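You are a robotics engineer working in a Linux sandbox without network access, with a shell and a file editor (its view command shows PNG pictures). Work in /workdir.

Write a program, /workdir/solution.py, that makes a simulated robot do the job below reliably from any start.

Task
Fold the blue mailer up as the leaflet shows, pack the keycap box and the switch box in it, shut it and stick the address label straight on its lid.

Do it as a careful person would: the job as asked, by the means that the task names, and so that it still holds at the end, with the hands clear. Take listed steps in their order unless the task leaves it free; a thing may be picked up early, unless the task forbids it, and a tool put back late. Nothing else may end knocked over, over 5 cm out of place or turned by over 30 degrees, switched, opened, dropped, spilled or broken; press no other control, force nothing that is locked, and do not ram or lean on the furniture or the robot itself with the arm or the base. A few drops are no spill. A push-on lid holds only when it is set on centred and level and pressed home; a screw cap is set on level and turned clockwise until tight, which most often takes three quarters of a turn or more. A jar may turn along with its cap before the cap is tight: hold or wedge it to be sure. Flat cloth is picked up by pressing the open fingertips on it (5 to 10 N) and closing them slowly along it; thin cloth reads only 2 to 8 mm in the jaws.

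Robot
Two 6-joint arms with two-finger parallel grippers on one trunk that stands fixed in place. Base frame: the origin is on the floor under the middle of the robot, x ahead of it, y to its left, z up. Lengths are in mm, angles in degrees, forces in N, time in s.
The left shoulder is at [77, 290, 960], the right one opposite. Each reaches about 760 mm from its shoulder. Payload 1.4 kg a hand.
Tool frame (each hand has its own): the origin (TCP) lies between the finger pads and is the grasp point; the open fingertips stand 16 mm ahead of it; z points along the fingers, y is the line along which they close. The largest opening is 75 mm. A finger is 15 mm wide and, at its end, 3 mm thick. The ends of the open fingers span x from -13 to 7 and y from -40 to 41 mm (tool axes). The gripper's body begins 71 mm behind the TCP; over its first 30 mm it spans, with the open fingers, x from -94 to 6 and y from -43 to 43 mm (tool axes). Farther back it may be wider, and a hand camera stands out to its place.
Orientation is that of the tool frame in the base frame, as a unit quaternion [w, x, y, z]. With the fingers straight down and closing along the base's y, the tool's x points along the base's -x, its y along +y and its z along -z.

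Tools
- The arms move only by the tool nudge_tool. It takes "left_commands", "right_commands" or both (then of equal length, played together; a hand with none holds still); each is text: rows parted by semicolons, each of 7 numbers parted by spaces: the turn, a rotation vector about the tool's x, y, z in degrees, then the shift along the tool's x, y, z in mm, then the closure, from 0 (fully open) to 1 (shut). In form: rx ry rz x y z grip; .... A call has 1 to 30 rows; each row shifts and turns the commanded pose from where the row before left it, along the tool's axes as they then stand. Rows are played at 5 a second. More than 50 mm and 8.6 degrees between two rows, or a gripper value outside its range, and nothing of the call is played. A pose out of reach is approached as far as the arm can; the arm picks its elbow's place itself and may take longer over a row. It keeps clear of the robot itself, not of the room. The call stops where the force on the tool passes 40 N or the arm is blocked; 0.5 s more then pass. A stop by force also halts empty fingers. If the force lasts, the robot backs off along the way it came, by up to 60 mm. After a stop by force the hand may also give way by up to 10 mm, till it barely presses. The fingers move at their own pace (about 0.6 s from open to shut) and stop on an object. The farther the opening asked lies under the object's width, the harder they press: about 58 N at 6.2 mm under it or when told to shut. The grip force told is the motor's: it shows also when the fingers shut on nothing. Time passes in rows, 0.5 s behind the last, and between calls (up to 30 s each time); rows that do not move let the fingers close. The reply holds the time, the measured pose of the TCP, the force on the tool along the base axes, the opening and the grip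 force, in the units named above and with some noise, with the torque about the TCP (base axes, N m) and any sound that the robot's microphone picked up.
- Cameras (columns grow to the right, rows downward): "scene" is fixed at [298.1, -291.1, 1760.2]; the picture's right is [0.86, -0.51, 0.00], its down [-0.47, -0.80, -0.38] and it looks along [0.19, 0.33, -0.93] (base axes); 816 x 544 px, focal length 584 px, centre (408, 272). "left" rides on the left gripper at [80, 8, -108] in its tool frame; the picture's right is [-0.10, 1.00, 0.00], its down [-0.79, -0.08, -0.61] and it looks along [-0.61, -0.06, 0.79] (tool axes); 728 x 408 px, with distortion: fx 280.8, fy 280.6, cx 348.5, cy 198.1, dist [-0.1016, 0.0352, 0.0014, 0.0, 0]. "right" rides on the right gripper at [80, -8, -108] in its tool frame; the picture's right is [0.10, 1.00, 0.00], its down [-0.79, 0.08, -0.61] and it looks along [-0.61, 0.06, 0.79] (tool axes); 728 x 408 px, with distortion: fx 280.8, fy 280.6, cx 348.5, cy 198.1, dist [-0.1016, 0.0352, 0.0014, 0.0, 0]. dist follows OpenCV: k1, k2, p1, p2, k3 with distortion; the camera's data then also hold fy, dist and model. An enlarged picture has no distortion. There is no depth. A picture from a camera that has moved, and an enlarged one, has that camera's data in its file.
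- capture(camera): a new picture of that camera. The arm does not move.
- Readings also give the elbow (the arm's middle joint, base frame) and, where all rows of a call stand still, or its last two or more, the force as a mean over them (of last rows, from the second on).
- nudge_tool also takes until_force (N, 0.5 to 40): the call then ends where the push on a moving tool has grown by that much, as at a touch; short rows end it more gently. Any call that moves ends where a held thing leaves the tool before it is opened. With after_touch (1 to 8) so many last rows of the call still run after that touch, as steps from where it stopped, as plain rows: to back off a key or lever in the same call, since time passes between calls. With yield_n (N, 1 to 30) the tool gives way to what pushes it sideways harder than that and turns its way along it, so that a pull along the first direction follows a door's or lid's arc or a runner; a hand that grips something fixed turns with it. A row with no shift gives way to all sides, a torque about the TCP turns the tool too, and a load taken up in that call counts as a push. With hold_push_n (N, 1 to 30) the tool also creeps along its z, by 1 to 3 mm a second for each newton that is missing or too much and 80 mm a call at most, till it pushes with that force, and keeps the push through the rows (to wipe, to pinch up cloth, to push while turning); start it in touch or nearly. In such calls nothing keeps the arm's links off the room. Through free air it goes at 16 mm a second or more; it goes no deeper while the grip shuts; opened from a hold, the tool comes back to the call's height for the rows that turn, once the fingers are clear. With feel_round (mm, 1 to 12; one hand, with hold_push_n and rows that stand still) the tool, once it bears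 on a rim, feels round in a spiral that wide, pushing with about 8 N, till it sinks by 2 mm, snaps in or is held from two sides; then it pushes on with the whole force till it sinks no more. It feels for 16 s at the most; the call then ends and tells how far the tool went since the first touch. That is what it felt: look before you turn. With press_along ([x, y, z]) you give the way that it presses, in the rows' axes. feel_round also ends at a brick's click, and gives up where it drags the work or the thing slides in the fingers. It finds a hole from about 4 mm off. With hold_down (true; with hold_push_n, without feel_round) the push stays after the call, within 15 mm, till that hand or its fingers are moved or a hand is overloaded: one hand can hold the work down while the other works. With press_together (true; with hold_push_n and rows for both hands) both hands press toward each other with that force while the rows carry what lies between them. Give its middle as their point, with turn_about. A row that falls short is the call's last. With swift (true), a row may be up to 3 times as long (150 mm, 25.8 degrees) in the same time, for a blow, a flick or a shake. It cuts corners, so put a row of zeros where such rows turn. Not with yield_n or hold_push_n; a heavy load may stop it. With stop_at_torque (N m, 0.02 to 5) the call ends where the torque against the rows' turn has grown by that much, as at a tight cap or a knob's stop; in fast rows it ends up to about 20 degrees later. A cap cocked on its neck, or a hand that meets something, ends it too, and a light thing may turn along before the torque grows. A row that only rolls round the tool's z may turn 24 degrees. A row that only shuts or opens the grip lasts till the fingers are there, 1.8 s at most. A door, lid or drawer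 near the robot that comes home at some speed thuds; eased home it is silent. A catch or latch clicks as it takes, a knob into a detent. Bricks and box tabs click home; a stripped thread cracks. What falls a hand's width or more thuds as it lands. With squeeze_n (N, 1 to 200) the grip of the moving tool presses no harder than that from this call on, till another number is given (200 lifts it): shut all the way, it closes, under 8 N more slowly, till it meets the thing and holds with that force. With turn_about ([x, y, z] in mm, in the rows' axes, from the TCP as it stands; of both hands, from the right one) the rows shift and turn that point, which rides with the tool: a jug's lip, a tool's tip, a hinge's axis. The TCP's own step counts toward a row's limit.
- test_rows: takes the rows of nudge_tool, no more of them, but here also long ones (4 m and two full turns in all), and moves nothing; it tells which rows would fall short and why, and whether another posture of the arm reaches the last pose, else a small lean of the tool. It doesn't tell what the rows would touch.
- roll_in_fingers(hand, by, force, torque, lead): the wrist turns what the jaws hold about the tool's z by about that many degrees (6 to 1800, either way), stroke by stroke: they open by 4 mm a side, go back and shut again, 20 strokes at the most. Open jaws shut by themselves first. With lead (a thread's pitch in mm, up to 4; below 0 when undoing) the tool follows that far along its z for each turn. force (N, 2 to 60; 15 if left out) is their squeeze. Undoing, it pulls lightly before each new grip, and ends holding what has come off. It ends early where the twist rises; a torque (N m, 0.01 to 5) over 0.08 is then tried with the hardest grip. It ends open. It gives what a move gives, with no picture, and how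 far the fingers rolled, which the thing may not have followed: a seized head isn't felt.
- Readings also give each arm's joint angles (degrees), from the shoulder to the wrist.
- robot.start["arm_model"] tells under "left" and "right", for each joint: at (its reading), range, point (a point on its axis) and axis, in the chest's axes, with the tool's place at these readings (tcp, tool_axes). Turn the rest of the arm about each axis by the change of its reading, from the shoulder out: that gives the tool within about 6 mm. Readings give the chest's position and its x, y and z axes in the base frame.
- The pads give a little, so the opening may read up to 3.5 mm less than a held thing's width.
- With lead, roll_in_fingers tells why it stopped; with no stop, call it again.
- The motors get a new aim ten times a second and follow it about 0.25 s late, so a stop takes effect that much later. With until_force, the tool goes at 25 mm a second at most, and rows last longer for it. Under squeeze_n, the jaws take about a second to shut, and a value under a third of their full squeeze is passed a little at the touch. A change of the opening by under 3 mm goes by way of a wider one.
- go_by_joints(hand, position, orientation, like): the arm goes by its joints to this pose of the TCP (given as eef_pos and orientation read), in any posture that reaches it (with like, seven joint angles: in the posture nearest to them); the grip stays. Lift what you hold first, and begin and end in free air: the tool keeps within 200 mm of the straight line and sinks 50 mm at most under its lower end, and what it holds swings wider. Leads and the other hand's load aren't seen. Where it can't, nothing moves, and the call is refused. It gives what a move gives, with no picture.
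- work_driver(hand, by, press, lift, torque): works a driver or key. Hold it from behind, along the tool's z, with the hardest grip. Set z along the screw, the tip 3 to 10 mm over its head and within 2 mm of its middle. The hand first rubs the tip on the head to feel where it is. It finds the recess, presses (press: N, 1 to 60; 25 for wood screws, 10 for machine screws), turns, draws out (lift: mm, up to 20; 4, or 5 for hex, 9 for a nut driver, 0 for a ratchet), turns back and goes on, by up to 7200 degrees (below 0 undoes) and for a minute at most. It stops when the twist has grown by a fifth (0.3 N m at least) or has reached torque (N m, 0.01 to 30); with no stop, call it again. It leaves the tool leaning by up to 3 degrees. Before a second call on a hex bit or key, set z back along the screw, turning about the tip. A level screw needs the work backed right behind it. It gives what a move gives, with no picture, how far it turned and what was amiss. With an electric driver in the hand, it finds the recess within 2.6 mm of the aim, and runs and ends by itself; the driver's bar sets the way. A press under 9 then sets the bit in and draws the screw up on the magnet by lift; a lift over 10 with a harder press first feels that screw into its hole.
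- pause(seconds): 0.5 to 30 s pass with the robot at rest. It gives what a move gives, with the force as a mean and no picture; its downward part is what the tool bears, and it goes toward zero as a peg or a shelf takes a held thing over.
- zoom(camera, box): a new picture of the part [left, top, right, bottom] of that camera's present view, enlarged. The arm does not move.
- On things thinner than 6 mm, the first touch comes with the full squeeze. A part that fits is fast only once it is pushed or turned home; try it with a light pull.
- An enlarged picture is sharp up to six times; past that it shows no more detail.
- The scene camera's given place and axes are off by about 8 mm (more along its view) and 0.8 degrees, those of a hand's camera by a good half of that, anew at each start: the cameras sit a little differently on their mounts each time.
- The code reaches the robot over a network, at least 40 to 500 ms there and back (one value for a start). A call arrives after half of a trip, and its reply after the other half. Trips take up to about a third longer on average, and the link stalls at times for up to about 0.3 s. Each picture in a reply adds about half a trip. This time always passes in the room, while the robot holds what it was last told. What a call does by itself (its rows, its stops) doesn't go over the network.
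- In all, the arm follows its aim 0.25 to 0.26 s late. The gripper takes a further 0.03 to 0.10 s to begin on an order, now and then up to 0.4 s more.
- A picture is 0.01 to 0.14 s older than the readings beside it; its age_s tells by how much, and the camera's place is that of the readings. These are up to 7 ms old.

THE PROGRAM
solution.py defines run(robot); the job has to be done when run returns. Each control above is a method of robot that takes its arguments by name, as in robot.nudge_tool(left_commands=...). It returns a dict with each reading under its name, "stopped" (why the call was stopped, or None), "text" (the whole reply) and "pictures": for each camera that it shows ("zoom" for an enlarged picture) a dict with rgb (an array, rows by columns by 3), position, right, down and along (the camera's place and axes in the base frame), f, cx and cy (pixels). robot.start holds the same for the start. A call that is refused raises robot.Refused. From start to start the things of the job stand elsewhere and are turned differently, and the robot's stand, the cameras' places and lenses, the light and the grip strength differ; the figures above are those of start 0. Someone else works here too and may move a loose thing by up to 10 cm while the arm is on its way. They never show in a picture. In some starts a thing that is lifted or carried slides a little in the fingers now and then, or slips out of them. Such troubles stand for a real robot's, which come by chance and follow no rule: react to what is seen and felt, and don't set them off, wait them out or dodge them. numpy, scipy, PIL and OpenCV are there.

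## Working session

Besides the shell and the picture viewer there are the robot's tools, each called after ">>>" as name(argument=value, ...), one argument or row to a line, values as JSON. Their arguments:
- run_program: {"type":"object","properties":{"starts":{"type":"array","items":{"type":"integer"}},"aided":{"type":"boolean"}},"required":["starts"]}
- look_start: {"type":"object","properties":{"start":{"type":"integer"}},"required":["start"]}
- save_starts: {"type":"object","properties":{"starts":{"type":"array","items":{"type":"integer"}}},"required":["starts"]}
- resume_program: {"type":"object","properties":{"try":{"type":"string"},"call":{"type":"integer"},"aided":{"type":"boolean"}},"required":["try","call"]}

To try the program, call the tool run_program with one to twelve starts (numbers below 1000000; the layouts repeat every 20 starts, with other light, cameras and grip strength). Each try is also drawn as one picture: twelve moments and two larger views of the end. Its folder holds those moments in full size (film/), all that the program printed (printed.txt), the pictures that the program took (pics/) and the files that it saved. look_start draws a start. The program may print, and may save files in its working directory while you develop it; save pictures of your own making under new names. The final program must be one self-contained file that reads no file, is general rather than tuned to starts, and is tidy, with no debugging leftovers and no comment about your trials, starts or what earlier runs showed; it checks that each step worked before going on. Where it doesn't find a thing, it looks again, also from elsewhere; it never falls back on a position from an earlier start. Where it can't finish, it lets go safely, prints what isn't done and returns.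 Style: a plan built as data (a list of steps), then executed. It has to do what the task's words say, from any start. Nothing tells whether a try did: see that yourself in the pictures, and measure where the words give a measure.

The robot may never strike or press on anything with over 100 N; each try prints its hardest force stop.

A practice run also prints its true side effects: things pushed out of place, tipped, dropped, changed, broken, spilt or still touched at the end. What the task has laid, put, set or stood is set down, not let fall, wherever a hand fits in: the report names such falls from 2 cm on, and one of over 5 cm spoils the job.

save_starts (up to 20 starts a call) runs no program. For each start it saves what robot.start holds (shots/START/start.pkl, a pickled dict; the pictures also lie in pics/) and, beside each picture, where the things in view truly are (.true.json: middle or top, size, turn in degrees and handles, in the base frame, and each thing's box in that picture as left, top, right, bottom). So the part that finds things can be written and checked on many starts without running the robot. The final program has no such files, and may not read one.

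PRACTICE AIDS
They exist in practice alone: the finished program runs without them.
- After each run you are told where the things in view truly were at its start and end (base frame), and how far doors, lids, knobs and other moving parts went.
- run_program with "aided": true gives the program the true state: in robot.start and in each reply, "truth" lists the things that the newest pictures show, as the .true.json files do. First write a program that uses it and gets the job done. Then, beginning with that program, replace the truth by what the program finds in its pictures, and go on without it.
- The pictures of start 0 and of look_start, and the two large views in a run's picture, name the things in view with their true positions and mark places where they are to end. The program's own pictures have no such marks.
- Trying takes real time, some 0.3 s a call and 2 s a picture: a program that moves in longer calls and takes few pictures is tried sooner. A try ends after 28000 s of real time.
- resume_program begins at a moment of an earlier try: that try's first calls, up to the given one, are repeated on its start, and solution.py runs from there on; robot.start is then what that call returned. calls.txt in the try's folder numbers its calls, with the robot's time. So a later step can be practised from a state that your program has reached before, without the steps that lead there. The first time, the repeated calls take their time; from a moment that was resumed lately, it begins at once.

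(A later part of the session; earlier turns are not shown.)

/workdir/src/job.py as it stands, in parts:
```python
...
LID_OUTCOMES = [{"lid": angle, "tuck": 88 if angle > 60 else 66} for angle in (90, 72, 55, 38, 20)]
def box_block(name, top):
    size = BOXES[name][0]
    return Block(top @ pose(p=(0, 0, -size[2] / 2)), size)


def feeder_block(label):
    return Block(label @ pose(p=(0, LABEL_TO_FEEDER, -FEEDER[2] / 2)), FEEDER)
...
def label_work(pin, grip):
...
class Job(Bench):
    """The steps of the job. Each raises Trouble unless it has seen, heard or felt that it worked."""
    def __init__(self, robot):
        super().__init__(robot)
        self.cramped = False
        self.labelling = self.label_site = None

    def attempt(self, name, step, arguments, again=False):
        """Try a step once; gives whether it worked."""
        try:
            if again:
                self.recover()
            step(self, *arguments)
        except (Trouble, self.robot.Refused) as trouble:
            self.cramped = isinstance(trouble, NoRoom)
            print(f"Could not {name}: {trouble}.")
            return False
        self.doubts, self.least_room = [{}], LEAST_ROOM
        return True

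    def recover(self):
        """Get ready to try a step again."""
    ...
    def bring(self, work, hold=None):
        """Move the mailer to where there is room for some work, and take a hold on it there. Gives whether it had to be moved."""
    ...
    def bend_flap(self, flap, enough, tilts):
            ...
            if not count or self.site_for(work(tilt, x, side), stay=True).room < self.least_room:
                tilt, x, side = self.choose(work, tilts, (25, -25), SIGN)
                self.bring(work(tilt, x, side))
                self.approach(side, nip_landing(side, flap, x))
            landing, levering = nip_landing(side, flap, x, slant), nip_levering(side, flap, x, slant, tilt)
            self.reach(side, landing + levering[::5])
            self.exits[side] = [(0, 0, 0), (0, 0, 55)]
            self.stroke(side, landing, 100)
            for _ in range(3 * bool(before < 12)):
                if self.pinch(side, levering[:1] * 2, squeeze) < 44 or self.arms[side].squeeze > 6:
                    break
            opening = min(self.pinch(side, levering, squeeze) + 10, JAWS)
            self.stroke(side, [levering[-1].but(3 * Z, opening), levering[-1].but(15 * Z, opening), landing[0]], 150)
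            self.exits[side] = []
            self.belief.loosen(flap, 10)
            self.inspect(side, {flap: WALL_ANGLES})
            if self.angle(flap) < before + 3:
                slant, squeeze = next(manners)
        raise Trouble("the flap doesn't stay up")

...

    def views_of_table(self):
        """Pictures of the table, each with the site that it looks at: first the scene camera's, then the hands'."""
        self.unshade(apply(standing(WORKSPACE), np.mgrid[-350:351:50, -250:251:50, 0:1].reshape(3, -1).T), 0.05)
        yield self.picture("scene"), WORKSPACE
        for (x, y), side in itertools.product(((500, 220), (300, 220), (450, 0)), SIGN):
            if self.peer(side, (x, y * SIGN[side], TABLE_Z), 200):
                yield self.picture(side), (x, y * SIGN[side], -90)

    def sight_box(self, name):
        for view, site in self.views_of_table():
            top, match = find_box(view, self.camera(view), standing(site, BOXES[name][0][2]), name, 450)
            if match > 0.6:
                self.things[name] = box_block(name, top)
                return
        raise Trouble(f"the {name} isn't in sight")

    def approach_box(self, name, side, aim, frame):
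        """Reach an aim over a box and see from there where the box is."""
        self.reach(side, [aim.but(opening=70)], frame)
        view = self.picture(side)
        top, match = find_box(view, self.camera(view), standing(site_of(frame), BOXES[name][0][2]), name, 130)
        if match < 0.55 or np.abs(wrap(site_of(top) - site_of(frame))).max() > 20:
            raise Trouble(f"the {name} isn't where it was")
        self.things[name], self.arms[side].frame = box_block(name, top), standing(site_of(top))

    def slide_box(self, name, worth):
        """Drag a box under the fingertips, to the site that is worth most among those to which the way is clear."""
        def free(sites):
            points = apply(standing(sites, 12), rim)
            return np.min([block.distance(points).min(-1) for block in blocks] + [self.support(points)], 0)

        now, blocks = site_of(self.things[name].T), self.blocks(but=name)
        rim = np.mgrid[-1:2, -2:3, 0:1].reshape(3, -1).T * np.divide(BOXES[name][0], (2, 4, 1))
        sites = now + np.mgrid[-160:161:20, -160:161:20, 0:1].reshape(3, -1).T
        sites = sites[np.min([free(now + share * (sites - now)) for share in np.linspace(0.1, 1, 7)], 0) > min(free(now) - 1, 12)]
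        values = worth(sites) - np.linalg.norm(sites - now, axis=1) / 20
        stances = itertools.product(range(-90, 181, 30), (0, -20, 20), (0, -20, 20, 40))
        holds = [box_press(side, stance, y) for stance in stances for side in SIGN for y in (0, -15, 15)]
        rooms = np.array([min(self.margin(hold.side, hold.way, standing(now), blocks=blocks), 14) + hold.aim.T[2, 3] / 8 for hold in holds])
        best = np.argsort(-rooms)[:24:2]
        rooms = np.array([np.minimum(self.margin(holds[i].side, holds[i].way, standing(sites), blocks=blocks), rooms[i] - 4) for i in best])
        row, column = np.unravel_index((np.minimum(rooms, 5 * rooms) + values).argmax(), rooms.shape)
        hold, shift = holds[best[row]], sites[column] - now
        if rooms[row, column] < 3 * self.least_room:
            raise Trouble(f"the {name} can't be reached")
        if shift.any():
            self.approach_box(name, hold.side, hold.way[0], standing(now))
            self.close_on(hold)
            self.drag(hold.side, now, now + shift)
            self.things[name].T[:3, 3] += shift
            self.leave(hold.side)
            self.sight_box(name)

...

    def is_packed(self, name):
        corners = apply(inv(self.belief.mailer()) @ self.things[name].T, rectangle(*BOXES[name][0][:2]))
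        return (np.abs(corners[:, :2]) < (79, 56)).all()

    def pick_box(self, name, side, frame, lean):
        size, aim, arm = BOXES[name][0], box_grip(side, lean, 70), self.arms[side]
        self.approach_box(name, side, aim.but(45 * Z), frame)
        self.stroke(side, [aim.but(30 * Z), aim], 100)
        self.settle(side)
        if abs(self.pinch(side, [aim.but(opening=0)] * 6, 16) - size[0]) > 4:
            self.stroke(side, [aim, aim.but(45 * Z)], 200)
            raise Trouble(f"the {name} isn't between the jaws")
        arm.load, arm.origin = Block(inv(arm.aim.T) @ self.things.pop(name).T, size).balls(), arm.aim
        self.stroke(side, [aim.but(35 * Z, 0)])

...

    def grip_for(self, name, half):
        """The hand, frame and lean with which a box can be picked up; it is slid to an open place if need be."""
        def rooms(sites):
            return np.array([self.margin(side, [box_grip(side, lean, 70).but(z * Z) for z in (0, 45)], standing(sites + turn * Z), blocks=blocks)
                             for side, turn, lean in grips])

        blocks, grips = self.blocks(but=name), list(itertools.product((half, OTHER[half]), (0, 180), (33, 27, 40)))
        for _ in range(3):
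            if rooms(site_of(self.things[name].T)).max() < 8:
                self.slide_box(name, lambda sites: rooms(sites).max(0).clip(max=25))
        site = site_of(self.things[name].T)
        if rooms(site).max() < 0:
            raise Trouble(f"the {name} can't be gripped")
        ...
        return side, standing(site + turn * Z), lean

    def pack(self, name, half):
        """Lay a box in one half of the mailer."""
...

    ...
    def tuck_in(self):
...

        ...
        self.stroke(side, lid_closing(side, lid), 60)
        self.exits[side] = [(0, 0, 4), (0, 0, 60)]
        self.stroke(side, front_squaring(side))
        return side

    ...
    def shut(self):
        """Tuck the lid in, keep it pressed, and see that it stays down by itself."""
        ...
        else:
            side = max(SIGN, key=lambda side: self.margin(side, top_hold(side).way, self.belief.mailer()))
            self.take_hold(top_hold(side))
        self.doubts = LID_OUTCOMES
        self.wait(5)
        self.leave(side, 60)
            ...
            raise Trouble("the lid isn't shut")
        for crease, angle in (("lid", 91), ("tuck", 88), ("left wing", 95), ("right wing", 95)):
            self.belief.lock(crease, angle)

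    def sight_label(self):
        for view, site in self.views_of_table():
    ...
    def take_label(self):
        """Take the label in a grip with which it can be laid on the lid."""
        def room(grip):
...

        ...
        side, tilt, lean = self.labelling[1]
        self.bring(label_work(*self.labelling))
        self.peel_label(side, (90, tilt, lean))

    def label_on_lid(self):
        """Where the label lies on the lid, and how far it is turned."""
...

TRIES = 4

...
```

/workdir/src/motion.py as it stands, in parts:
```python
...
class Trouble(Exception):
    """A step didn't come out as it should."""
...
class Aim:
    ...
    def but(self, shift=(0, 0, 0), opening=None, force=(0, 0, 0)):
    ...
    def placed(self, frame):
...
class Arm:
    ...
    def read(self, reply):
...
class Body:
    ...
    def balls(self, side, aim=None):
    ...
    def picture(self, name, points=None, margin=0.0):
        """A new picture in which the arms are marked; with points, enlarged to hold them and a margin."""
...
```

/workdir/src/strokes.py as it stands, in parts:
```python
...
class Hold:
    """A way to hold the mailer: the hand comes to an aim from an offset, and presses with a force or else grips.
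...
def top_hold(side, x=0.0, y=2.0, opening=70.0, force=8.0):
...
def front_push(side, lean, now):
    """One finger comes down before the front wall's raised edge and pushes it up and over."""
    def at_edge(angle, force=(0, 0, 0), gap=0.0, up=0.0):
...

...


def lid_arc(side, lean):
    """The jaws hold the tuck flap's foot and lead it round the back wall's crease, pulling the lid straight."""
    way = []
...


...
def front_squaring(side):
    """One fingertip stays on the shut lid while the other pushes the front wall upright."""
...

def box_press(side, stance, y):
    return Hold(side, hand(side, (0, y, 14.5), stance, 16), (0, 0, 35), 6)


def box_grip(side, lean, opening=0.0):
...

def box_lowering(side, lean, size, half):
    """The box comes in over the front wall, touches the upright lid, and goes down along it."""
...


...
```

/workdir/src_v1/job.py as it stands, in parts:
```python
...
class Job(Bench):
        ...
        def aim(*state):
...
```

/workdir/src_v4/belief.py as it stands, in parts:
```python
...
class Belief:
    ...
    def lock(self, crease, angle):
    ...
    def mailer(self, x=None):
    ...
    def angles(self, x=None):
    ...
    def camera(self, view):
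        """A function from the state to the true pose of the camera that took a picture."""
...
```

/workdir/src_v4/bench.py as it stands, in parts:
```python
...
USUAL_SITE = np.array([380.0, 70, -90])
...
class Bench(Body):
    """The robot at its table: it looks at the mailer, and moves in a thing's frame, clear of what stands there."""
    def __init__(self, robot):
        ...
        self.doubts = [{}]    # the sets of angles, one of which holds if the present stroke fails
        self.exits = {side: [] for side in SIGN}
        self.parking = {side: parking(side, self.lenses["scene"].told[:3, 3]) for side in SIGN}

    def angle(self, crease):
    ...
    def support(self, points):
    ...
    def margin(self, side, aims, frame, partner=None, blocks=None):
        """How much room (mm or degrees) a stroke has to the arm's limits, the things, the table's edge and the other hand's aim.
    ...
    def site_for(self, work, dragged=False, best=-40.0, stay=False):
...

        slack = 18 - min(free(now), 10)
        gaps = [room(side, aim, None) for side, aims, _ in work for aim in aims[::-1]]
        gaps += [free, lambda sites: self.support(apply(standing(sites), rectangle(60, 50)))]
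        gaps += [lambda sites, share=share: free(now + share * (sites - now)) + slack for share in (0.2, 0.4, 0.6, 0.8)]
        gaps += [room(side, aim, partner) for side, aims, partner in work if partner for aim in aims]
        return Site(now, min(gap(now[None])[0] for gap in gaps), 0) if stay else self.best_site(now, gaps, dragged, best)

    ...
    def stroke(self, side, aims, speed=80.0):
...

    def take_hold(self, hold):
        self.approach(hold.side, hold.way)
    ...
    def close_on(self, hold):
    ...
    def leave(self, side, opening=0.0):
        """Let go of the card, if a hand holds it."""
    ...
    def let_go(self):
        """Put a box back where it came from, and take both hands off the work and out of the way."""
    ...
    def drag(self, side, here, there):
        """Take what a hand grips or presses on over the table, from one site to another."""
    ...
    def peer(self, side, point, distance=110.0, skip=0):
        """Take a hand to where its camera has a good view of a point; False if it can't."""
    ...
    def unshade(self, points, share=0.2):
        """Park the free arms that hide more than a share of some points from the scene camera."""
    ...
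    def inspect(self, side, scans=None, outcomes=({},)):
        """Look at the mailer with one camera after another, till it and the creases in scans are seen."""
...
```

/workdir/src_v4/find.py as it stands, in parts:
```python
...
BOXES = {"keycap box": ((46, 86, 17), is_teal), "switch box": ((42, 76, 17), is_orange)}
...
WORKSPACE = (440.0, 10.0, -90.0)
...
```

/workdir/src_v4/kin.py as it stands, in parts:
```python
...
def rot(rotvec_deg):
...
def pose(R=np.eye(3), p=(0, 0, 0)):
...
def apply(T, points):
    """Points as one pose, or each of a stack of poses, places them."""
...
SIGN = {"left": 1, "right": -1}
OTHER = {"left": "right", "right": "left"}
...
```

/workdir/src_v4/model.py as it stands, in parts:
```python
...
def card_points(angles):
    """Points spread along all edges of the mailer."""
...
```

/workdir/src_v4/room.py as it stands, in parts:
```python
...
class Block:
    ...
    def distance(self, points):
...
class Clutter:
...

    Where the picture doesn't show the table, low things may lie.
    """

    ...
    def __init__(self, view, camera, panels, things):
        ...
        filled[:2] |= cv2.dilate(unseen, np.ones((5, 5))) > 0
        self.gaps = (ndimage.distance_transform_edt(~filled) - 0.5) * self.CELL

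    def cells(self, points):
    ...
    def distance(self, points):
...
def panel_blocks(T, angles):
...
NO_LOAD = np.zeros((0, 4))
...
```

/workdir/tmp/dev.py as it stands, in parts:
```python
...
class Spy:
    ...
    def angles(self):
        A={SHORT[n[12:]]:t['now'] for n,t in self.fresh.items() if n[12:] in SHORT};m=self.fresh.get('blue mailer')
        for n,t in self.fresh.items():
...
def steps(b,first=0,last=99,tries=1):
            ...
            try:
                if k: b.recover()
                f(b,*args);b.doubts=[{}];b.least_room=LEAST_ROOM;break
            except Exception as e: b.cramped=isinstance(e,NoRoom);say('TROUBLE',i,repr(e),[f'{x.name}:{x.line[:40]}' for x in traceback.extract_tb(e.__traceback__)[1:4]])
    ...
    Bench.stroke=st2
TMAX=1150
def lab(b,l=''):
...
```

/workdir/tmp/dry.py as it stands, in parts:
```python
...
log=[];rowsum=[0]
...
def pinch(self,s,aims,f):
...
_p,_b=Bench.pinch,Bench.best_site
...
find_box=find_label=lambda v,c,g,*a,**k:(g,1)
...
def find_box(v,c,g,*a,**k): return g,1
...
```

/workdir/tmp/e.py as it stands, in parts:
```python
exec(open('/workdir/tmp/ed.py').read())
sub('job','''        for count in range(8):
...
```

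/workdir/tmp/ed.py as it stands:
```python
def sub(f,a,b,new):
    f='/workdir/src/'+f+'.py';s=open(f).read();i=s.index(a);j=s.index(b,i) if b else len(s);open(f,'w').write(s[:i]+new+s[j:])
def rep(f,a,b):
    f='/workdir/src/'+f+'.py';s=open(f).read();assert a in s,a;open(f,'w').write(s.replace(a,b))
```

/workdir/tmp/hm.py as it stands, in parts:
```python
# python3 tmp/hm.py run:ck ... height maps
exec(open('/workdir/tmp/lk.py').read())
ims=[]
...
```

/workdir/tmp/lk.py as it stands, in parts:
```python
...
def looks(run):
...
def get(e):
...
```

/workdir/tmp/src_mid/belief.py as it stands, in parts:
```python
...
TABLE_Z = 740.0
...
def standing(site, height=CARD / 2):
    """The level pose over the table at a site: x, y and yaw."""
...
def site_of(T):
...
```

```bash
cd /workdir && RAW=1 W=520 C=3 python3 tmp/lk.py 119_38:-4,-3,-2,-1 119_36:-2,-1; python3 - <<'EOF'
exec(open('/workdir/tmp/lk.py').read())
for r in('119_38','119_36'):
    E=looks(r);T={}
    for k in list(E)[-2:]: T.update(E[k]['truth'])
    m=T['blue mailer']
    for n,t in T.items():
        if any(w in n for w in('box','tuck','wing','lid','back wall','front wall')): print(r,n,np.round(rot((0,0,-m['yaw']))@np.subtract(t.get('centre',t.get('top')),m['centre'])),t.get('now'),t.get('tilt'))
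EOF
```

```text
119_38 blue mailer lid [ 0. 10. 60.] 94.4 None
119_38 blue mailer tuck flap [  0. -43.  39.] 83.7 None
119_38 blue mailer left lid wing [-68.   8.  40.] 94.4 None
119_38 blue mailer back wall [-0. 54. 29.] 82.0 None
119_38 blue mailer front wall [  0. -50.  29.] 89.1 None
119_38 blue mailer right lid wing [67.  9. 40.] 94.8 None
119_36 keycap box [-32.   4.  10.] None 0
119_36 switch box [27. 10. 10.] None 0
119_36 blue mailer lid [ 0.  0. 55.] 91.4 None
119_36 blue mailer front wall [  0. -52.  29.] 89.1 None
119_36 blue mailer tuck flap [  0. -48.  28.] 88.2 None
119_36 blue mailer left lid wing [-68.  -0.  35.] 92.9 None
119_36 blue mailer back wall [-1. 49. 29.] 91.3 None
119_36 blue mailer right lid wing [67.  2. 35.] 94.1 None
```

View /workdir/tmp/a.png

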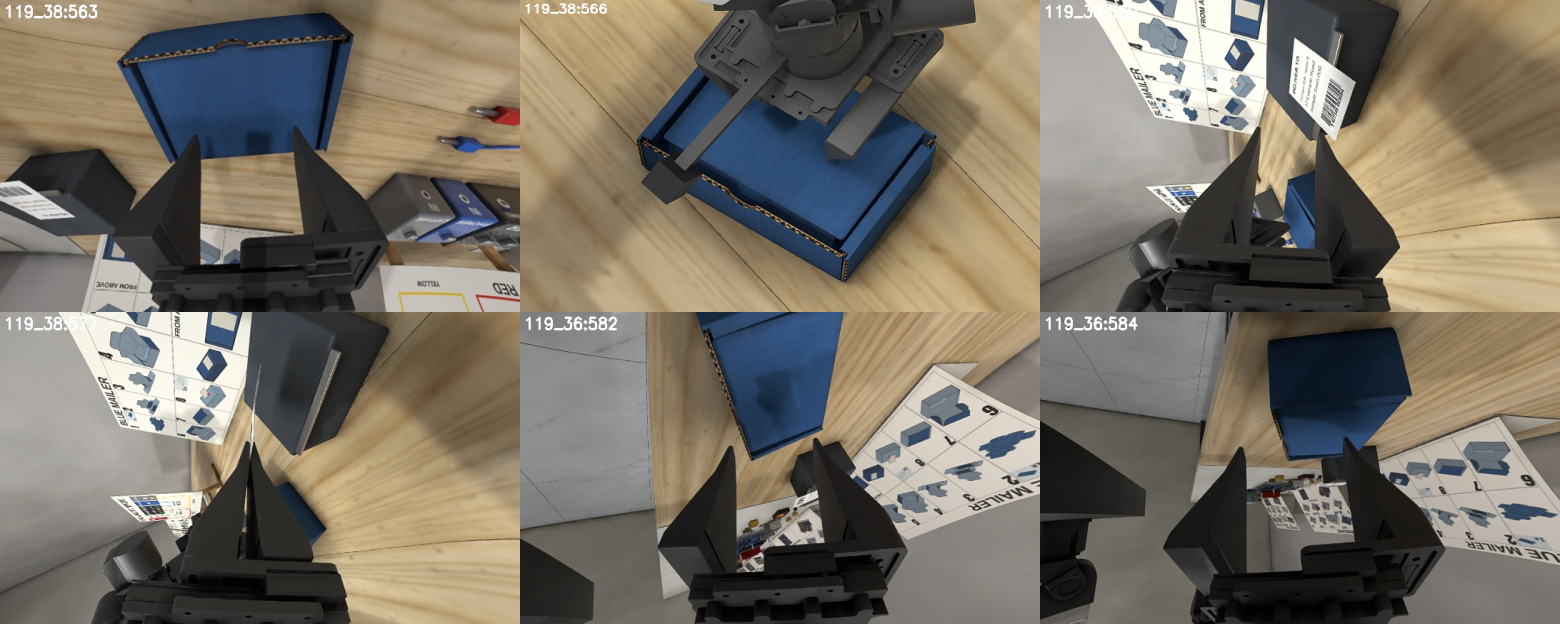

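```bash
cd /workdir && python3 - <<'EOF'
exec(open('tmp/ed.py').read())
# 1 grasp
rep('bench','''    def take_hold(self, hold):''','''    def grasp(self, side, aim, force, least):
        """Let the jaws close till they bear on something or their opening is under least; gives the opening."""
        for _ in range(4):
            if self.pinch(side, [aim] * 2, force) < least or self.arms[side].squeeze > force / 2:
                break
        return self.arms[side].opening

    def take_hold(self, hold):''')
rep('job','''            for _ in range(3 * bool(before < 12)):
                if self.pinch(side, levering[:1] * 2, squeeze) < 44 or self.arms[side].squeeze > 6:
                    break
''','''            if before < 12:
                self.grasp(side, levering[0], squeeze, 44)
''')
rep('job','''abs(self.pinch(side, [aim.but(opening=0)] * 6, 16) - size[0]) > 4''','''abs(self.grasp(side, aim.but(opening=0), 16, 30) - size[0]) > 4''')
# 2 fence
rep('room','''    Where the picture doesn't show the table, low things may lie.
''','''    Where the picture doesn't show the table, low things may lie. The far corners, which it shows only in part, are kept out of.
''')
rep('room','''        self.gaps = (ndimage''','''        _, (far, _), (left, right) = self.cells([(570, 450, 0), (570, -450, 0)]).astype(int)
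        filled[:, far:, :left] = filled[:, far:, right:] = True
        self.gaps = (ndimage''')
# 4 berth
rep('bench','''        self.exits = {side: [] for side in SIGN}
''','''        self.berth = NO_LOAD    # balls that the mailer has to keep clear of
        self.exits = {side: [] for side in SIGN}
''')
rep('bench','''        slack = 18 - min(free(now), 10)
''','''        def berth(sites):
            frames = standing(sites)
            middles = (self.berth[:, :3] - frames[:, None, :3, 3]) @ frames[:, :3, :3]
            return np.min([block.distance(middles) - self.berth[:, 3] for block in panel_blocks(np.eye(4), self.belief.angles())], (0, 2)) - 20

        slack = 18 - min(free(now), 10)
''')
rep('bench','''for side, aims, partner in work if partner for aim in aims]
''','''for side, aims, partner in work if partner for aim in aims] + [berth] * bool(len(self.berth))
''')
rep('job','''            print(f"Could not {name}: {trouble}.")
            return False
''','''            print(f"Could not {name}: {trouble}.")
            return False
        finally:
            self.berth = NO_LOAD
''')
sub('job','    def views_of_table','    def approach_box','''    def views_of_table(self, name):
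        """Pictures in which a thing may show, each with the site that it looks at: first the scene camera's, then the hands'."""
        self.unshade(apply(standing(WORKSPACE), np.mgrid[-350:351:50, -250:251:50, 0:1].reshape(3, -1).T), 0.05)
        yield self.picture("scene"), WORKSPACE
        last = [self.things[name].T[:2, 3]] if name in self.things else []
        places = last + [apply(self.belief.mailer(), 140 * Y)[:2], (500, 220), (500, -220), (300, 220), (300, -220)]
        for (x, y), skip in itertools.product(places, (2, 0)):
            side = "left" if y > 0 else "right"
            if self.peer(side, (x, y, TABLE_Z), 200, skip):
                yield self.picture(side), (x, y, -90)

    def sight_box(self, name):
        for view, site in self.views_of_table(name):
            top, match = find_box(view, self.camera(view), standing(site, BOXES[name][0][2]), name, 450)
            if match > 0.6:
                self.things[name] = box_block(name, top)
                return
        raise Trouble(f"the {name} isn't in sight")

''')
rep('job','in self.views_of_table():','in self.views_of_table("label"):')
sub('job','    def slide_box','    def is_packed','''    def box_shifts(self, name):
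        """The shifts that take a box along a clear way to an open place; the first is none."""
        def free(shifts):
            points = apply(standing(site_of(self.things[name].T) + shifts, 10), rim)
            return np.min([block.distance(points).min(-1) for block in blocks] + [self.support(points)], 0)

        blocks, shifts = self.blocks(but=name), np.mgrid[-160:161:20, -160:161:20, 0:1].reshape(3, -1).T
        rim = np.mgrid[-1:2, -2:3, 0:1].reshape(3, -1).T * np.divide(BOXES[name][0], (2, 4, 1))
        clear = np.min([free(share * shifts) for share in np.linspace(0.1, 0.9, 6)], 0) > min(free(0) - 1, 12)
        return np.r_[[(0, 0, 0)], shifts[clear & (free(shifts) > 12)]]

    def slide_box(self, name, worth):
        """Drag a box under the fingertips, to the site that is worth most."""
        def room(hold, shifts):
            return self.margin(hold.side, hold.way, standing(now + shifts), blocks=blocks)

        now, blocks, shifts = site_of(self.things[name].T), self.blocks(but=name), self.box_shifts(name)
        values = worth(now + shifts) - np.linalg.norm(shifts, axis=1) / 20
        stances = itertools.product(range(-90, 181, 30), (0, -20, 20), (0, -20, 20, 40))
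        holds = [box_press(side, stance, y) for stance in stances for side in SIGN for y in (0, -15, 15)]
        holds = sorted(holds, key=lambda hold: -min(room(hold, 0), 14) - hold.aim.T[2, 3] / 8)[:24:2]
        rooms = np.array([np.min([room(hold, share * shifts) for share in np.linspace(0, 1, 4)], 0).clip(max=14) for hold in holds])
        row, column = np.unravel_index((np.minimum(rooms, 5 * rooms) + values).argmax(), rooms.shape)
        hold, shift = holds[row], shifts[column]
        if rooms[row, column] < 3 * self.least_room:
            raise Trouble(f"the {name} can't be reached")
        if shift.any():
            self.approach_box(name, hold.side, hold.way[0], standing(now))
            self.close_on(hold)
            self.drag(hold.side, now, now + shift)
            self.things[name].T[:3, 3] += shift
            self.leave(hold.side)
            self.sight_box(name)

    def set_aside(self, name):
        """Lift a box and set it down out of the mailer's way, where it can be picked up again."""
        side, frame, lean = self.grip_for(name, "left")
        shifts, card = self.box_shifts(name), np.concatenate([self.card(), apply(standing(USUAL_SITE), card_points({}))])
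        away = cdist((frame[:3, 3] + shifts)[:, :2], card[:, :2]).min(1).clip(max=140)
        rooms = self.margin(side, box_picking(side, lean), pose(p=shifts) @ frame, blocks=self.box_obstacles(name))
        shift = shifts[(away / 4 + 2 * rooms.clip(max=16) - np.linalg.norm(shifts, axis=1) / 20).argmax()]
        if shift.any():
            self.pick_box(name, side, frame, lean)
            self.arms[side].origin = self.arms[side].origin.but(shift)
            self.let_go()
            self.sight_box(name)
            self.inspect("scene")

    def clear_boxes(self, distance):
        """Set those boxes aside that lie within a distance of the mailer."""
        for name in BOXES:
            if name in self.things and not self.is_packed(name) and self.things[name].distance(self.card()).min() < distance:
                self.sight_box(name)
                self.set_aside(name)
        self.berth = NO_LOAD

''')
sub('job','    def grip_for','    def pack(','''    def box_obstacles(self, name, mailer=True):
        """What the hand that picks a box up has to keep clear of. A flat blank isn't in its way."""
        return self.blocks(but=name) if mailer and self.angle("front") > 20 else [self.things[other] for other in self.things if other != name]

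    def grip_for(self, name, half, slides=3):
        """The hand, frame and lean with which a box can be picked up. The mailer gives way to that grip; else the box is slid."""
        def rooms(sites, mailer=True):
            blocks = self.box_obstacles(name, mailer)
            return np.array([self.margin(side, box_picking(side, lean), standing(sites + turn * Z), blocks=blocks) for side, turn, lean in grips])

        def best(mailer):
            site = site_of(self.things[name].T)
            side, turn, lean = grips[(rooms(site, mailer).clip(max=15) + rooms(site).clip(max=15) / 20).argmax()]
            frame = standing(site + turn * Z)
            self.berth = np.concatenate([self.balls(side, aim.placed(frame)) for aim in box_picking(side, lean)])
            return rooms(site, mailer).max(), (side, frame, lean)

        grips = list(itertools.product((half, OTHER[half]), (0, 180), (33, 27, 40)))
        if best(True)[0] < 8 <= best(False)[0]:
            with contextlib.suppress(NoRoom):
                self.bring([])
        for _ in range(slides):
            if best(True)[0] < 8:
                self.slide_box(name, lambda sites: rooms(sites).max(0).clip(max=25))
        room, grip = best(True)
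        if slides and room < 0:
            raise Trouble(f"the {name} can't be gripped")
        return grip

''')
rep('job','''        size = BOXES[name][0]
        self.sight_box(name)
        for _''','''        size = BOXES[name][0]
        if name in self.things and not self.is_packed(name):
            self.grip_for(name, half, slides=0)
        self.sight_box(name)
        for _''')
rep('strokes','''def box_lowering''','''def box_picking(side, lean):
    return [box_grip(side, lean, 70).but(z * Z) for z in (45, 0)]


def box_lowering''')
# 6 square
rep('strokes','''def box_press''','''def squaring_hold(side):
    return Hold(side, front_squaring(side)[0], (0, -8, 50), 6)


def box_press''')
rep('job','''            side = max(SIGN, key=lambda side: self.margin(side, top_hold(side).way, self.belief.mailer()))
            self.take_hold(top_hold(side))
        self.doubts = LID_OUTCOMES
''','''            side = max(SIGN, key=lambda side: self.margin(side, squaring_hold(side).way, self.belief.mailer()))
            self.take_hold(squaring_hold(side))
        self.doubts = LID_OUTCOMES
        self.stroke(side, front_squaring(side))
''')
rep('job','''        self.exits[side] = [(0, 0, 4), (0, 0, 60)]
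        self.stroke(side, front_squaring(side))
''','''        self.exits[side] = [(0, 0, 4), (0, 0, 60)]
''')
rep('job','''        self.bring(label_work(*self.labelling))
        self.peel_label''','''        self.bring(label_work(*self.labelling))
        if np.linalg.norm((self.belief.get("mailer") - self.shut_site)[:2]) > 10:
            self.shut()
        self.peel_label''')
rep('job','''("right wing", 95)):
            self.belief.lock(crease, angle)
''','''("right wing", 95)):
            self.belief.lock(crease, angle)
        self.shut_site = self.belief.get("mailer").copy()
''')
rep('job','self.labelling = self.label_site = None','self.shut_site = self.labelling = self.label_site = None')
rep('job','"""Take the label in a grip with which it can be laid on the lid."""','"""Take the label in a grip with which it can be laid on the lid. A lid by which the mailer was dragged is shut anew."""')
rep('job','TRIES = 4','TRIES = 6')
EOF
sed -i 's/f(b,\*args);b.doubts=\[{}\];b.least_room=LEAST_ROOM;break/b.berth=NO_LOAD;f(b,*args);b.doubts=[{}];b.berth=NO_LOAD;b.least_room=LEAST_ROOM;break/; s/                if k: b.recover()/                b.berth=NO_LOAD\n                if k: b.recover()/; s/^TMAX=1150/TMAX=1400/' tmp/dev.py
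sed -n 25,44p src/kin.py; cat dry; cat tmp/dry.py; cat src/belief.py
```

```text
    return v / np.linalg.norm(v)


def rot(rotvec_deg):
    return cv2.Rodrigues(np.radians(np.asarray(rotvec_deg, float)))[0]


def rotvec(R):
    return np.degrees(Rotation.from_matrix(R).as_rotvec())


def cross(a, b):
    return a[..., (1, 2, 0)] * b[..., (2, 0, 1)] - a[..., (2, 0, 1)] * b[..., (1, 2, 0)]


def pose(R=np.eye(3), p=(0, 0, 0)):
    T = np.zeros(R.shape[:-2] + (4, 4))
    T[..., :3, :3], T[..., :3, 3], T[..., 3, 3] = R, p, 1
    return T

#!/bin/bash
cd /workdir; for s in "$@"; do echo $s; done | OMP_NUM_THREADS=1 OPENBLAS_NUM_THREADS=1 xargs -P 2 -I{} sh -c 'python3 tmp/dry.py {} > tmp/dry_{}.txt 2>&1'; for s in "$@"; do cat tmp/dry_$s.txt; done | cut -c1-${W:-220}
# offline run of the plan with perfect motion and no vision
exec(open('/workdir/tmp/lib.py').read());import json,traceback
class Fake:
    Refused=Exception
    def __init__(s,n): s.start=pickle.load(open(f'/workdir/shots/{n}/start.pkl','rb'))
log=[];rowsum=[0]
def play(self,s,w,**k):
    rowsum[0]+=len(w)*.2+1
    m=np.min([[inverse(s,forward(s,q)[0])[1]]+[clearance(arm_balls(s,q,a.opening),*z) for z in((TRUNK,),([t for n,t in self.things.items() if n not in SKIP],),([],self.balls(OTHER[s])))] for a,q in w[::-2]],0)
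    a=self.arms[s];a.aim,a.wanted=w[-1];a.q=a.wanted;a.opening=a.aim.opening if a.aim.opening>0 or a.opening>50 or not(self.exits[s] or len(a.load)) else a.opening
    if (m<(2,8,0,4)).any(): log.append(f'!{s[0]}{sys._getframe(3).f_lineno}{m.round().astype(int).tolist()}')
def pinch(self,s,aims,f):
    _p(self,s,aims,f);fr=sys._getframe(1)
    self.clicks+=fr.f_code.co_name=='press_home'
    w={'pick_box':lambda:fr.f_locals['size'][0],'press_home':lambda:9-f/100}.get(fr.f_code.co_name,lambda:2)();self.arms[s].opening=w;return w
def reset(self,s,T): a=self.arms[s];a.q=a.wanted=inverse(s,T)[0];a.aim=Aim(T,75)
def best(self,*a):
    t=time.time();r=_b(self,*a);return r
def sf(self,work,*a,**k):
    r=_sf(self,work,*a,**k)
    if sys._getframe(1).f_code.co_name=='rate' or not r or k: return r
    log.append(f'{r[0].round().astype(int).tolist()}:{r[1]:.0f}'.replace(' ',''))
    if r.room<6:
        fr=standing(r.place);o=[]
        for wi,(s,aims,p) in enumerate(work):
            for i,a in enumerate(aims):
                q,rm=inverse(s,fr@a.T);b=arm_balls(s,q,a.opening)
                g={f'j{np.minimum(q-JOINT_RANGE[:,0],JOINT_RANGE[:,1]-q).argmin()+1 if rm==range_room(q) else "far"}':rm-3,'trunk':clearance(arm_balls(s,q+yielding(s,q,fr[:3,:3]@a.force),a.opening),TRUNK)-19,**{n[:4]:clearance(b,[t])-5 for n,t in self.things.items()}}
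                m=self.margin(s,[a],fr,p)
                if m<min(g.values())-.5: g['arm']=m
                o+=[(v,f'{wi}.{i}{n}') for n,v in g.items()]
        o+=[(t.distance(apply(fr,card_points(self.belief.angles()))).min(),'card-'+n[:4]) for n,t in self.things.items()]+[(self.things['clutter'].support(apply(fr,rectangle(60,50))).min(),'edge')]
        log[-1]+=':'+','.join(n for v,n in sorted(o)[:4] if v<r.room+7)
    return r
_sf=Bench.site_for;Bench.site_for=sf
def ch(self,work,*c,**k): r=_ch(self,work,*c,**k);log.append('<'+''.join(x[0] if isinstance(x,str) else str(list(o).index(x)) for x,o in zip(r,c))+'>:99');return r
_ch=Job.choose;Job.choose=ch
_p,_b=Bench.pinch,Bench.best_site
Body.play=play;Bench.pinch=pinch;Body.reset=reset;Bench.best_site=best
Body.see_fingertips=lambda *a,**k:True
def look(self,name,scans=None,outcomes=None):
    for c,v in(('front',16),('tuck',50)):
        if c in (scans or {}) and self.angle(c)<v: self.belief.expect(c,v,1)
    if outcomes is LID_OUTCOMES: self.belief.expect('lid',90,1);self.belief.expect('tuck',88,1)
    return True
Bench.look=look
_ph=Job.press_home
Job.press_home=lambda s,side:_ph(s,side) or True
Body.settle=Body.wait=Body.picture=Body.camera=Job.survey=Job.sight_box=Job.sight_label=lambda *a,**k:None
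find_box=find_label=lambda v,c,g,*a,**k:(g,1)
Bench.search_near=lambda *a:True
_dr=Bench.drag
def dr(s,side,a,b):
    if sys._getframe(1).f_code.co_name=='slide_box': log.append(f'slide{side[0]}{(b-a)[:2]}:0')
    _dr(s,side,a,b)
Bench.drag=dr
def find_label(v,c,g,*a,**k): return g,float(sys._getframe(1).f_locals['self'].arms[sys._getframe(1).f_locals['side']].aim.opening>5)
def find_box(v,c,g,*a,**k): return g,1
Job.label_on_lid=lambda s:np.array([20,0,0])
def lidd(self,side):
    aims = [hand(side, (70, -40, 85), (azimuth, 0, lean), JAWS) for lean in (40, 28) for azimuth in (90, 70)]
    aim = max(aims, key=lambda aim: min(self.margin(side, [aim], self.belief.mailer()), 8));self.reach(side,[aim]);return True
Job.lid_is_down=lidd
def start(self):
    T={t['name']:t for f in glob.glob(f'/workdir/shots/{N}/pics/*.true.json') for t in json.load(open(f))['things']}
    for s in SIGN: self.reset(s,self.parking[s]);self.belief.expect(s+' sag',[0]*6,.1)
    if os.path.exists(f'/workdir/tmp/lay/{N}.pkl'):
        d=pickle.load(open(f'/workdir/tmp/lay/{N}.pkl','rb'));self.belief.expect('mailer',d.pop('site'),1)
        for n,v in d.items(): c=Clutter if n=='clutter' else Block;o=c.__new__(c);o.__dict__.update(v);self.things[n]=o
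        for n in BOXES:
            if os.environ.get('NOBOX') and self.things[n].distance(self.card()).min()<float(os.environ['NOBOX']): del self.things[n]
        if 'switch box' not in self.things: self.things['switch box']=box_block('switch box',standing((*T['switch box']['centre'][:2],T['switch box']['yaw']),17))
        return
    P=lambda n,h:standing((*T[n]['centre'][:2],T[n]['yaw']),h)
    self.belief.expect('mailer',site_of(P('blue mailer',0)),1);known=[apply(self.belief.mailer(),EDGES[n][0]) for n in PANELS]
    for n in BOXES:
        if n in T: self.things[n]=box_block(n,P(n,17))
    if 'address label' in T: l=P('address label',75);self.things.update(feeder=feeder_block(l),label=Block(l,(*LABEL,10)))
    c=self.things['clutter']=Block(pose(p=(1300,0,0)),(1000,3000,3000));c.support=lambda p:p[...,0]-200
PLAN[0]=("start",start,())
for N in map(int,sys.argv[1:]):
    j=Job(Fake(N));t0=time.time();rowsum[0]=0;out=[]
    for name,f,args in PLAN[:int(os.environ.get("TO",99))]:
        log.clear();SKIP=(args[0],) if f is Job.pack else tuple(BOXES) if f is Job.find_things else ('label','feeder') if 'label' in name else ()
        try:
            j.least_room=float(os.environ.get('LR',LEAST_ROOM))
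            for k in range(4):
                try: f(j,*args);break
                except NoRoom:
                    if k==3: raise
                    log.append('NOROOM:0');j.cramped=True;j.recover()
        except (Trouble,KeyError) as e: log.append(f'TROUBLE {e} @{[x.lineno for x in traceback.extract_tb(e.__traceback__) if "job" in x.filename]}');j.exits={s:[] for s in SIGN};[reset(j,s,j.parking[s]) for s in SIGN]
        if os.environ.get('V') or any(l[0] in'!T' or int(l.split(':')[1])<6 for l in log): out.append(f'  {name.replace("the ","")}: '+' '.join(dict.fromkeys(log)).replace(':99',''))
    print(N,'cpu',round(time.time()-t0),'robot s',round(rowsum[0]),*out,sep='\n' if 0 else ' ' if not out else '\n'.replace('\n',' ') ) if not out else print(N,'cpu',round(time.time()-t0),'robot s',round(rowsum[0]),'\n'+'\n'.join(out))


# ---------------------------------------------------------------- what is known of the robot and the mailer

LINK_MASSES = (1.2, 0.9, 0.45, 0.4, 0.6)


def gravity_torque(side, q):
    T, at, along = forward(side, q)
    places = np.array([(at[1] + at[2]) / 2, (at[2] + at[3]) / 2, (at[3] + at[4]) / 2, at[4], apply(T, (-44, 0, -90))])
    moments = cross(places - at[:, None], np.outer(LINK_MASSES, -9.81e-3 * Z)) @ along[..., None]
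    return np.triu(moments[..., 0], -1).sum(1)


USUAL_TORQUE = gravity_torque("left", (30, 30, 90, 50, 90, 0))


class Belief:
    """A Kalman filter over the errors of the arms and cameras, the mailer's place and its creases' angles."""

    def __init__(self):
        blocks = {"scene": ([0] * 6, [9, 9, 12, 0.8, 0.8, 0.8]), "mailer": ([0] * 3, [30, 30, 6])}
        blocks.update({name: ([0], [0.05]) for name in CREASES})
        for side in SIGN:
            blocks[side + " offset"] = ([0] * 6, [1.5, 1.5, 1.5, 2, 2, 2])
            blocks[side + " sag"] = ([0, 0.05, 0.25, 0.2, 0, 0], [0.01, 0.1, 0.2, 0.5, 0.5, 0.01])
            blocks[side + " base"] = ([0] * 6, [7, 7, 5, 0.6, 0.6, 0.1])
            blocks[side + " mount"] = ([0] * 6, [3, 3, 4.5, 0.35, 0.35, 0.35])
        ends = np.cumsum([len(mean) for mean, _ in blocks.values()])
        self.index = {name: np.arange(end - len(blocks[name][0]), end) for name, end in zip(blocks, ends)}
        self.x = np.concatenate([mean for mean, _ in blocks.values()]).astype(float)
        self.P = np.diag(np.concatenate([spread for _, spread in blocks.values()]) ** 2)
        self.locked, self.fit = set(), None

    def get(self, name, x=None):
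        return (self.x if x is None else x)[self.index[name]]

    def expect(self, name, mean, spread):
        """Forget what was known of a block and put this guess in its place."""
        i = self.index[name]
        self.x[i] = mean
        self.P[i, :] = self.P[:, i] = 0
        self.P[i, i] = np.square(spread)

    def supposing(self, angles):
        """A copy in which some creases have about these angles."""
        other = copy.deepcopy(self)
        for crease, angle in angles.items():
            other.expect(crease, angle, 7)
        return other

    def lock(self, crease, angle):
        self.expect(crease, angle, 0.05)
        self.locked.add(crease)

    def loosen(self, name, spread):
        if name not in self.locked:
            self.P[self.index[name], self.index[name]] += np.square(spread)

    def spread(self, name):
        return np.sqrt(self.P[self.index[name], self.index[name]])

    def mailer(self, x=None):
        return standing(self.get("mailer", x))

    def angles(self, x=None):
        return {name: self.get(name, x)[0] for name in CREASES}

    def base(self, side, x=None):
        foot = pose(p=FOOT[side])
        return foot @ twist(self.get(side + " base", x)) @ inv(foot)

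    def bend(self, side, torque, x=None):
        return self.get(side + " offset", x) + self.get(side + " sag", x) * torque

    def tool(self, side, q, x=None, torque=None):
        """The true tool pose at the joint readings q."""
        torque = gravity_torque(side, q) if torque is None else torque
        return self.base(side, x) @ forward(side, q + self.bend(side, torque, x))[0]

    def joints(self, side, T):
        """The joint readings at which the tool truly is at T."""
        q = inverse(side, inv(self.base(side)) @ T)[0]
        return q - self.bend(side, gravity_torque(side, q))

    def camera(self, view):
        """A function from the state to the true pose of the camera that took a picture."""
        name, q = view.name, view.q
        if name == "scene":
            return lambda x=None: view.told @ twist(self.get("scene", x))
        mount, torque = inv(forward(name, q)[0]) @ view.told, gravity_torque(name, q)
        return lambda x=None: self.tool(name, q, x, torque) @ mount @ twist(self.get(name + " mount", x))

    def jacobian(self, measure):
        here = measure(self.x)
        return np.stack([(measure(self.x + 0.01 * e) - here) / 0.01 for e in np.eye(len(self.x))], 1)

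    def observe(self, miss, noise):
        """Take in that miss(state) is zero but for noise; False if that is too unlikely."""
        H, off = self.jacobian(miss), miss(self.x)
        sureness = np.linalg.inv(H @ self.P @ H.T + np.eye(len(H)) * noise ** 2)
        if off @ sureness @ off > 16:
            return False
        gain = self.P @ H.T @ sureness
        self.x, self.P = self.x - gain @ off, self.P - gain @ H @ self.P
        return True

    def see_mailer(self, view):
        """Fit the mailer to a picture. The fit is taken in, and True is given, if enough of its edges were found."""
        camera = self.camera(view)
        T = inv(camera()) @ self.mailer()
        loose = [crease for crease in CREASES if self.spread(crease) > 0.3]
        creases = np.array([self.index[crease][0] for crease in loose], int)

        def measure(x):
            D = inv(T) @ inv(camera(x)) @ self.mailer(x)
            return np.r_[D[:3, 3], rotvec(D[:3, :3]), (x - self.x)[creases]]

        H = self.jacobian(measure)
        play = [0.2] * 3 + [0.1] * 3 if view.name == "scene" else [0.8] * 3 + [0.2] * 3
        S = H @ self.P @ H.T + np.diag(np.square(play + [0.02] * len(loose)))
        L, angles = np.linalg.cholesky(S), self.angles()

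        def model(u):
            y = L @ u
            return T @ twist(y), {**angles, **dict(zip(loose, self.x[creases] + y[6:]))}

        doubt = 2.5 * np.sqrt(np.diag(S)).max() * view.focal[0] / np.linalg.norm(T[:3, 3])
        reaches = [reach for reach in (60, 36, 22, 14) if reach < 1.5 * doubt] + [8, 5, 3]
        fits = [fit_outline(view, model, np.zeros(len(S)), reaches)]
        if fits[0][2].score < 0.8 * fits[0][2].found:
            shifts = H[:, self.index["mailer"]] @ [(9, -9, 0, 0), (0, 0, 9, -9), (0, 0, 0, 0)]
            fits += [fit_outline(view, model, start, reaches) for start in np.linalg.solve(L, shifts).T]
        u, cov, self.fit = max(fits, key=lambda fit: fit[2].score - fit[0] @ fit[0] / 2)
        if not self.fit.good:
            return False
        gain = self.P @ H.T @ np.linalg.inv(S)
        self.x = self.x + gain @ L @ u
        self.P = self.P - gain @ (S - L @ cov @ L.T) @ gain.T
        self.P = (self.P + self.P.T) / 2
        return True
```

```bash
cd /workdir && python3 - <<'EOF'
exec(open('tmp/ed.py').read())
rep('job','pose(p=shifts) @ frame, blocks','standing(site_of(frame) + shifts), blocks')
s=open('tmp/dry.py').read()
s=s.replace("_p(self,s,aims,f);fr=sys._getframe(1)\n","_p(self,s,aims,f);fr=sys._getframe(1)\n    if fr.f_code.co_name=='grasp': fr=fr.f_back\n")
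s=s.replace("try: f(j,*args);break","try: j.berth=NO_LOAD;f(j,*args);break").replace("j.cramped=True;j.recover()","j.cramped=True;j.berth=NO_LOAD;j.recover()")
s=s.replace("Bench.drag=dr\n","""Bench.drag=dr
_sa=Job.set_aside;_lg=Bench.let_go
def sa(s,name):
    s._old=s.things[name];s._name=name;_sa(s,name)
def lg(s):
    fr=sys._getframe(1)
    if fr.f_code.co_name=='set_aside': sh=fr.f_locals['shift'];_lg(s);s._old.T[:3,3]+=sh;s.things[s._name]=s._old;log.append(f'aside{sh[:2]}->{s._old.T[:2,3].round()}:0')
    else: _lg(s)
Job.set_aside=sa;Bench.let_go=lg
""")
open('tmp/dry.py','w').write(s)
EOF
ls tmp/lay; time ./dry 3 11 4 13 18 1
```

```text
0.pkl
1.pkl
10.pkl
11.pkl
12.pkl
13.pkl
14.pkl
15.pkl
16.pkl
17.pkl
18.pkl
19.pkl
2.pkl
3.pkl
4.pkl
5.pkl
6.pkl
7.pkl
8.pkl
9.pkl
3 cpu 25 robot s 774 
  pack keycap box: slidel[ -60. -120.]:0
  pack switch box: !r123[24, 38, 84, -17]
11 cpu 33 robot s 836 
  find boxes and label: !r123[29, 109, -7, 468] slider[-20. -40.]:0
4 cpu 41 robot s 827 
  raise front wall: <00l> [335,10,-59]:4:card-clut,1.1feed,2.1feed,0.0trunk [335,9,-59]:4:card-clut,1.1feed,2.1feed,0.0trunk
  stand tuck flap up: <00l> [260,-35,-44]:15 [290,25,-59]:5:card-clut
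  lift lid: [275,100,-96]:15 [290,25,-59]:5:card-clut <00l> [290,25,-59]:5:card-clut,0.0arm
  pack switch box: slider[80. 20.]:0
  lay label on lid: !l123[38, 108, 158, -25]
13 cpu 50 robot s 951 
  raise back wall: <01r> NOROOM:0 [305,-50,-122]:13 !l154[60, 217, -9, 410] aside[ 20 160]->[536. 285.]:0 !r166[43, 97, -1, 546] slider[20.  0.]:0 !r56[46, 113, -1, 555] !r427[48, 123, -1, 545] [335,10,-107]:16 <00l> [42
  fold left ears in: [410,70,-100]:16 !l123[32, 141, 36, -2]
  fold right side: <0> [365,160,-62]:16 !l123[24, 74, 2, -48]
  lay label on lid: !l123[28, 134, 67, -16]
18 cpu 28 robot s 800 
  raise front wall: <00l> [345,37,-70]:16 !r123[32, 128, 61, -1]
  pack switch box: slider[60.  0.]:0
  lay label on lid: !l123[37, 127, 130, -13]
1 cpu 40 robot s 825 
  fold left side: <0> [305,55,-127]:7 !r365[12, -3, 69, 85]
  fold right side: <1> [305,250,-60]:4:2.0clut,2.3clut,3.0clut [350,235,-67]:-2:2.0clut,0.1feed !l123[18, 121, -12, 551]
  pack keycap box: slidel[  40. -100.]:0 [365,175,-67]:16
  pack switch box: slidel[ 40. 120.]:0
real	2m4.678s
user	3m33.703s
sys	0m3.960s
```

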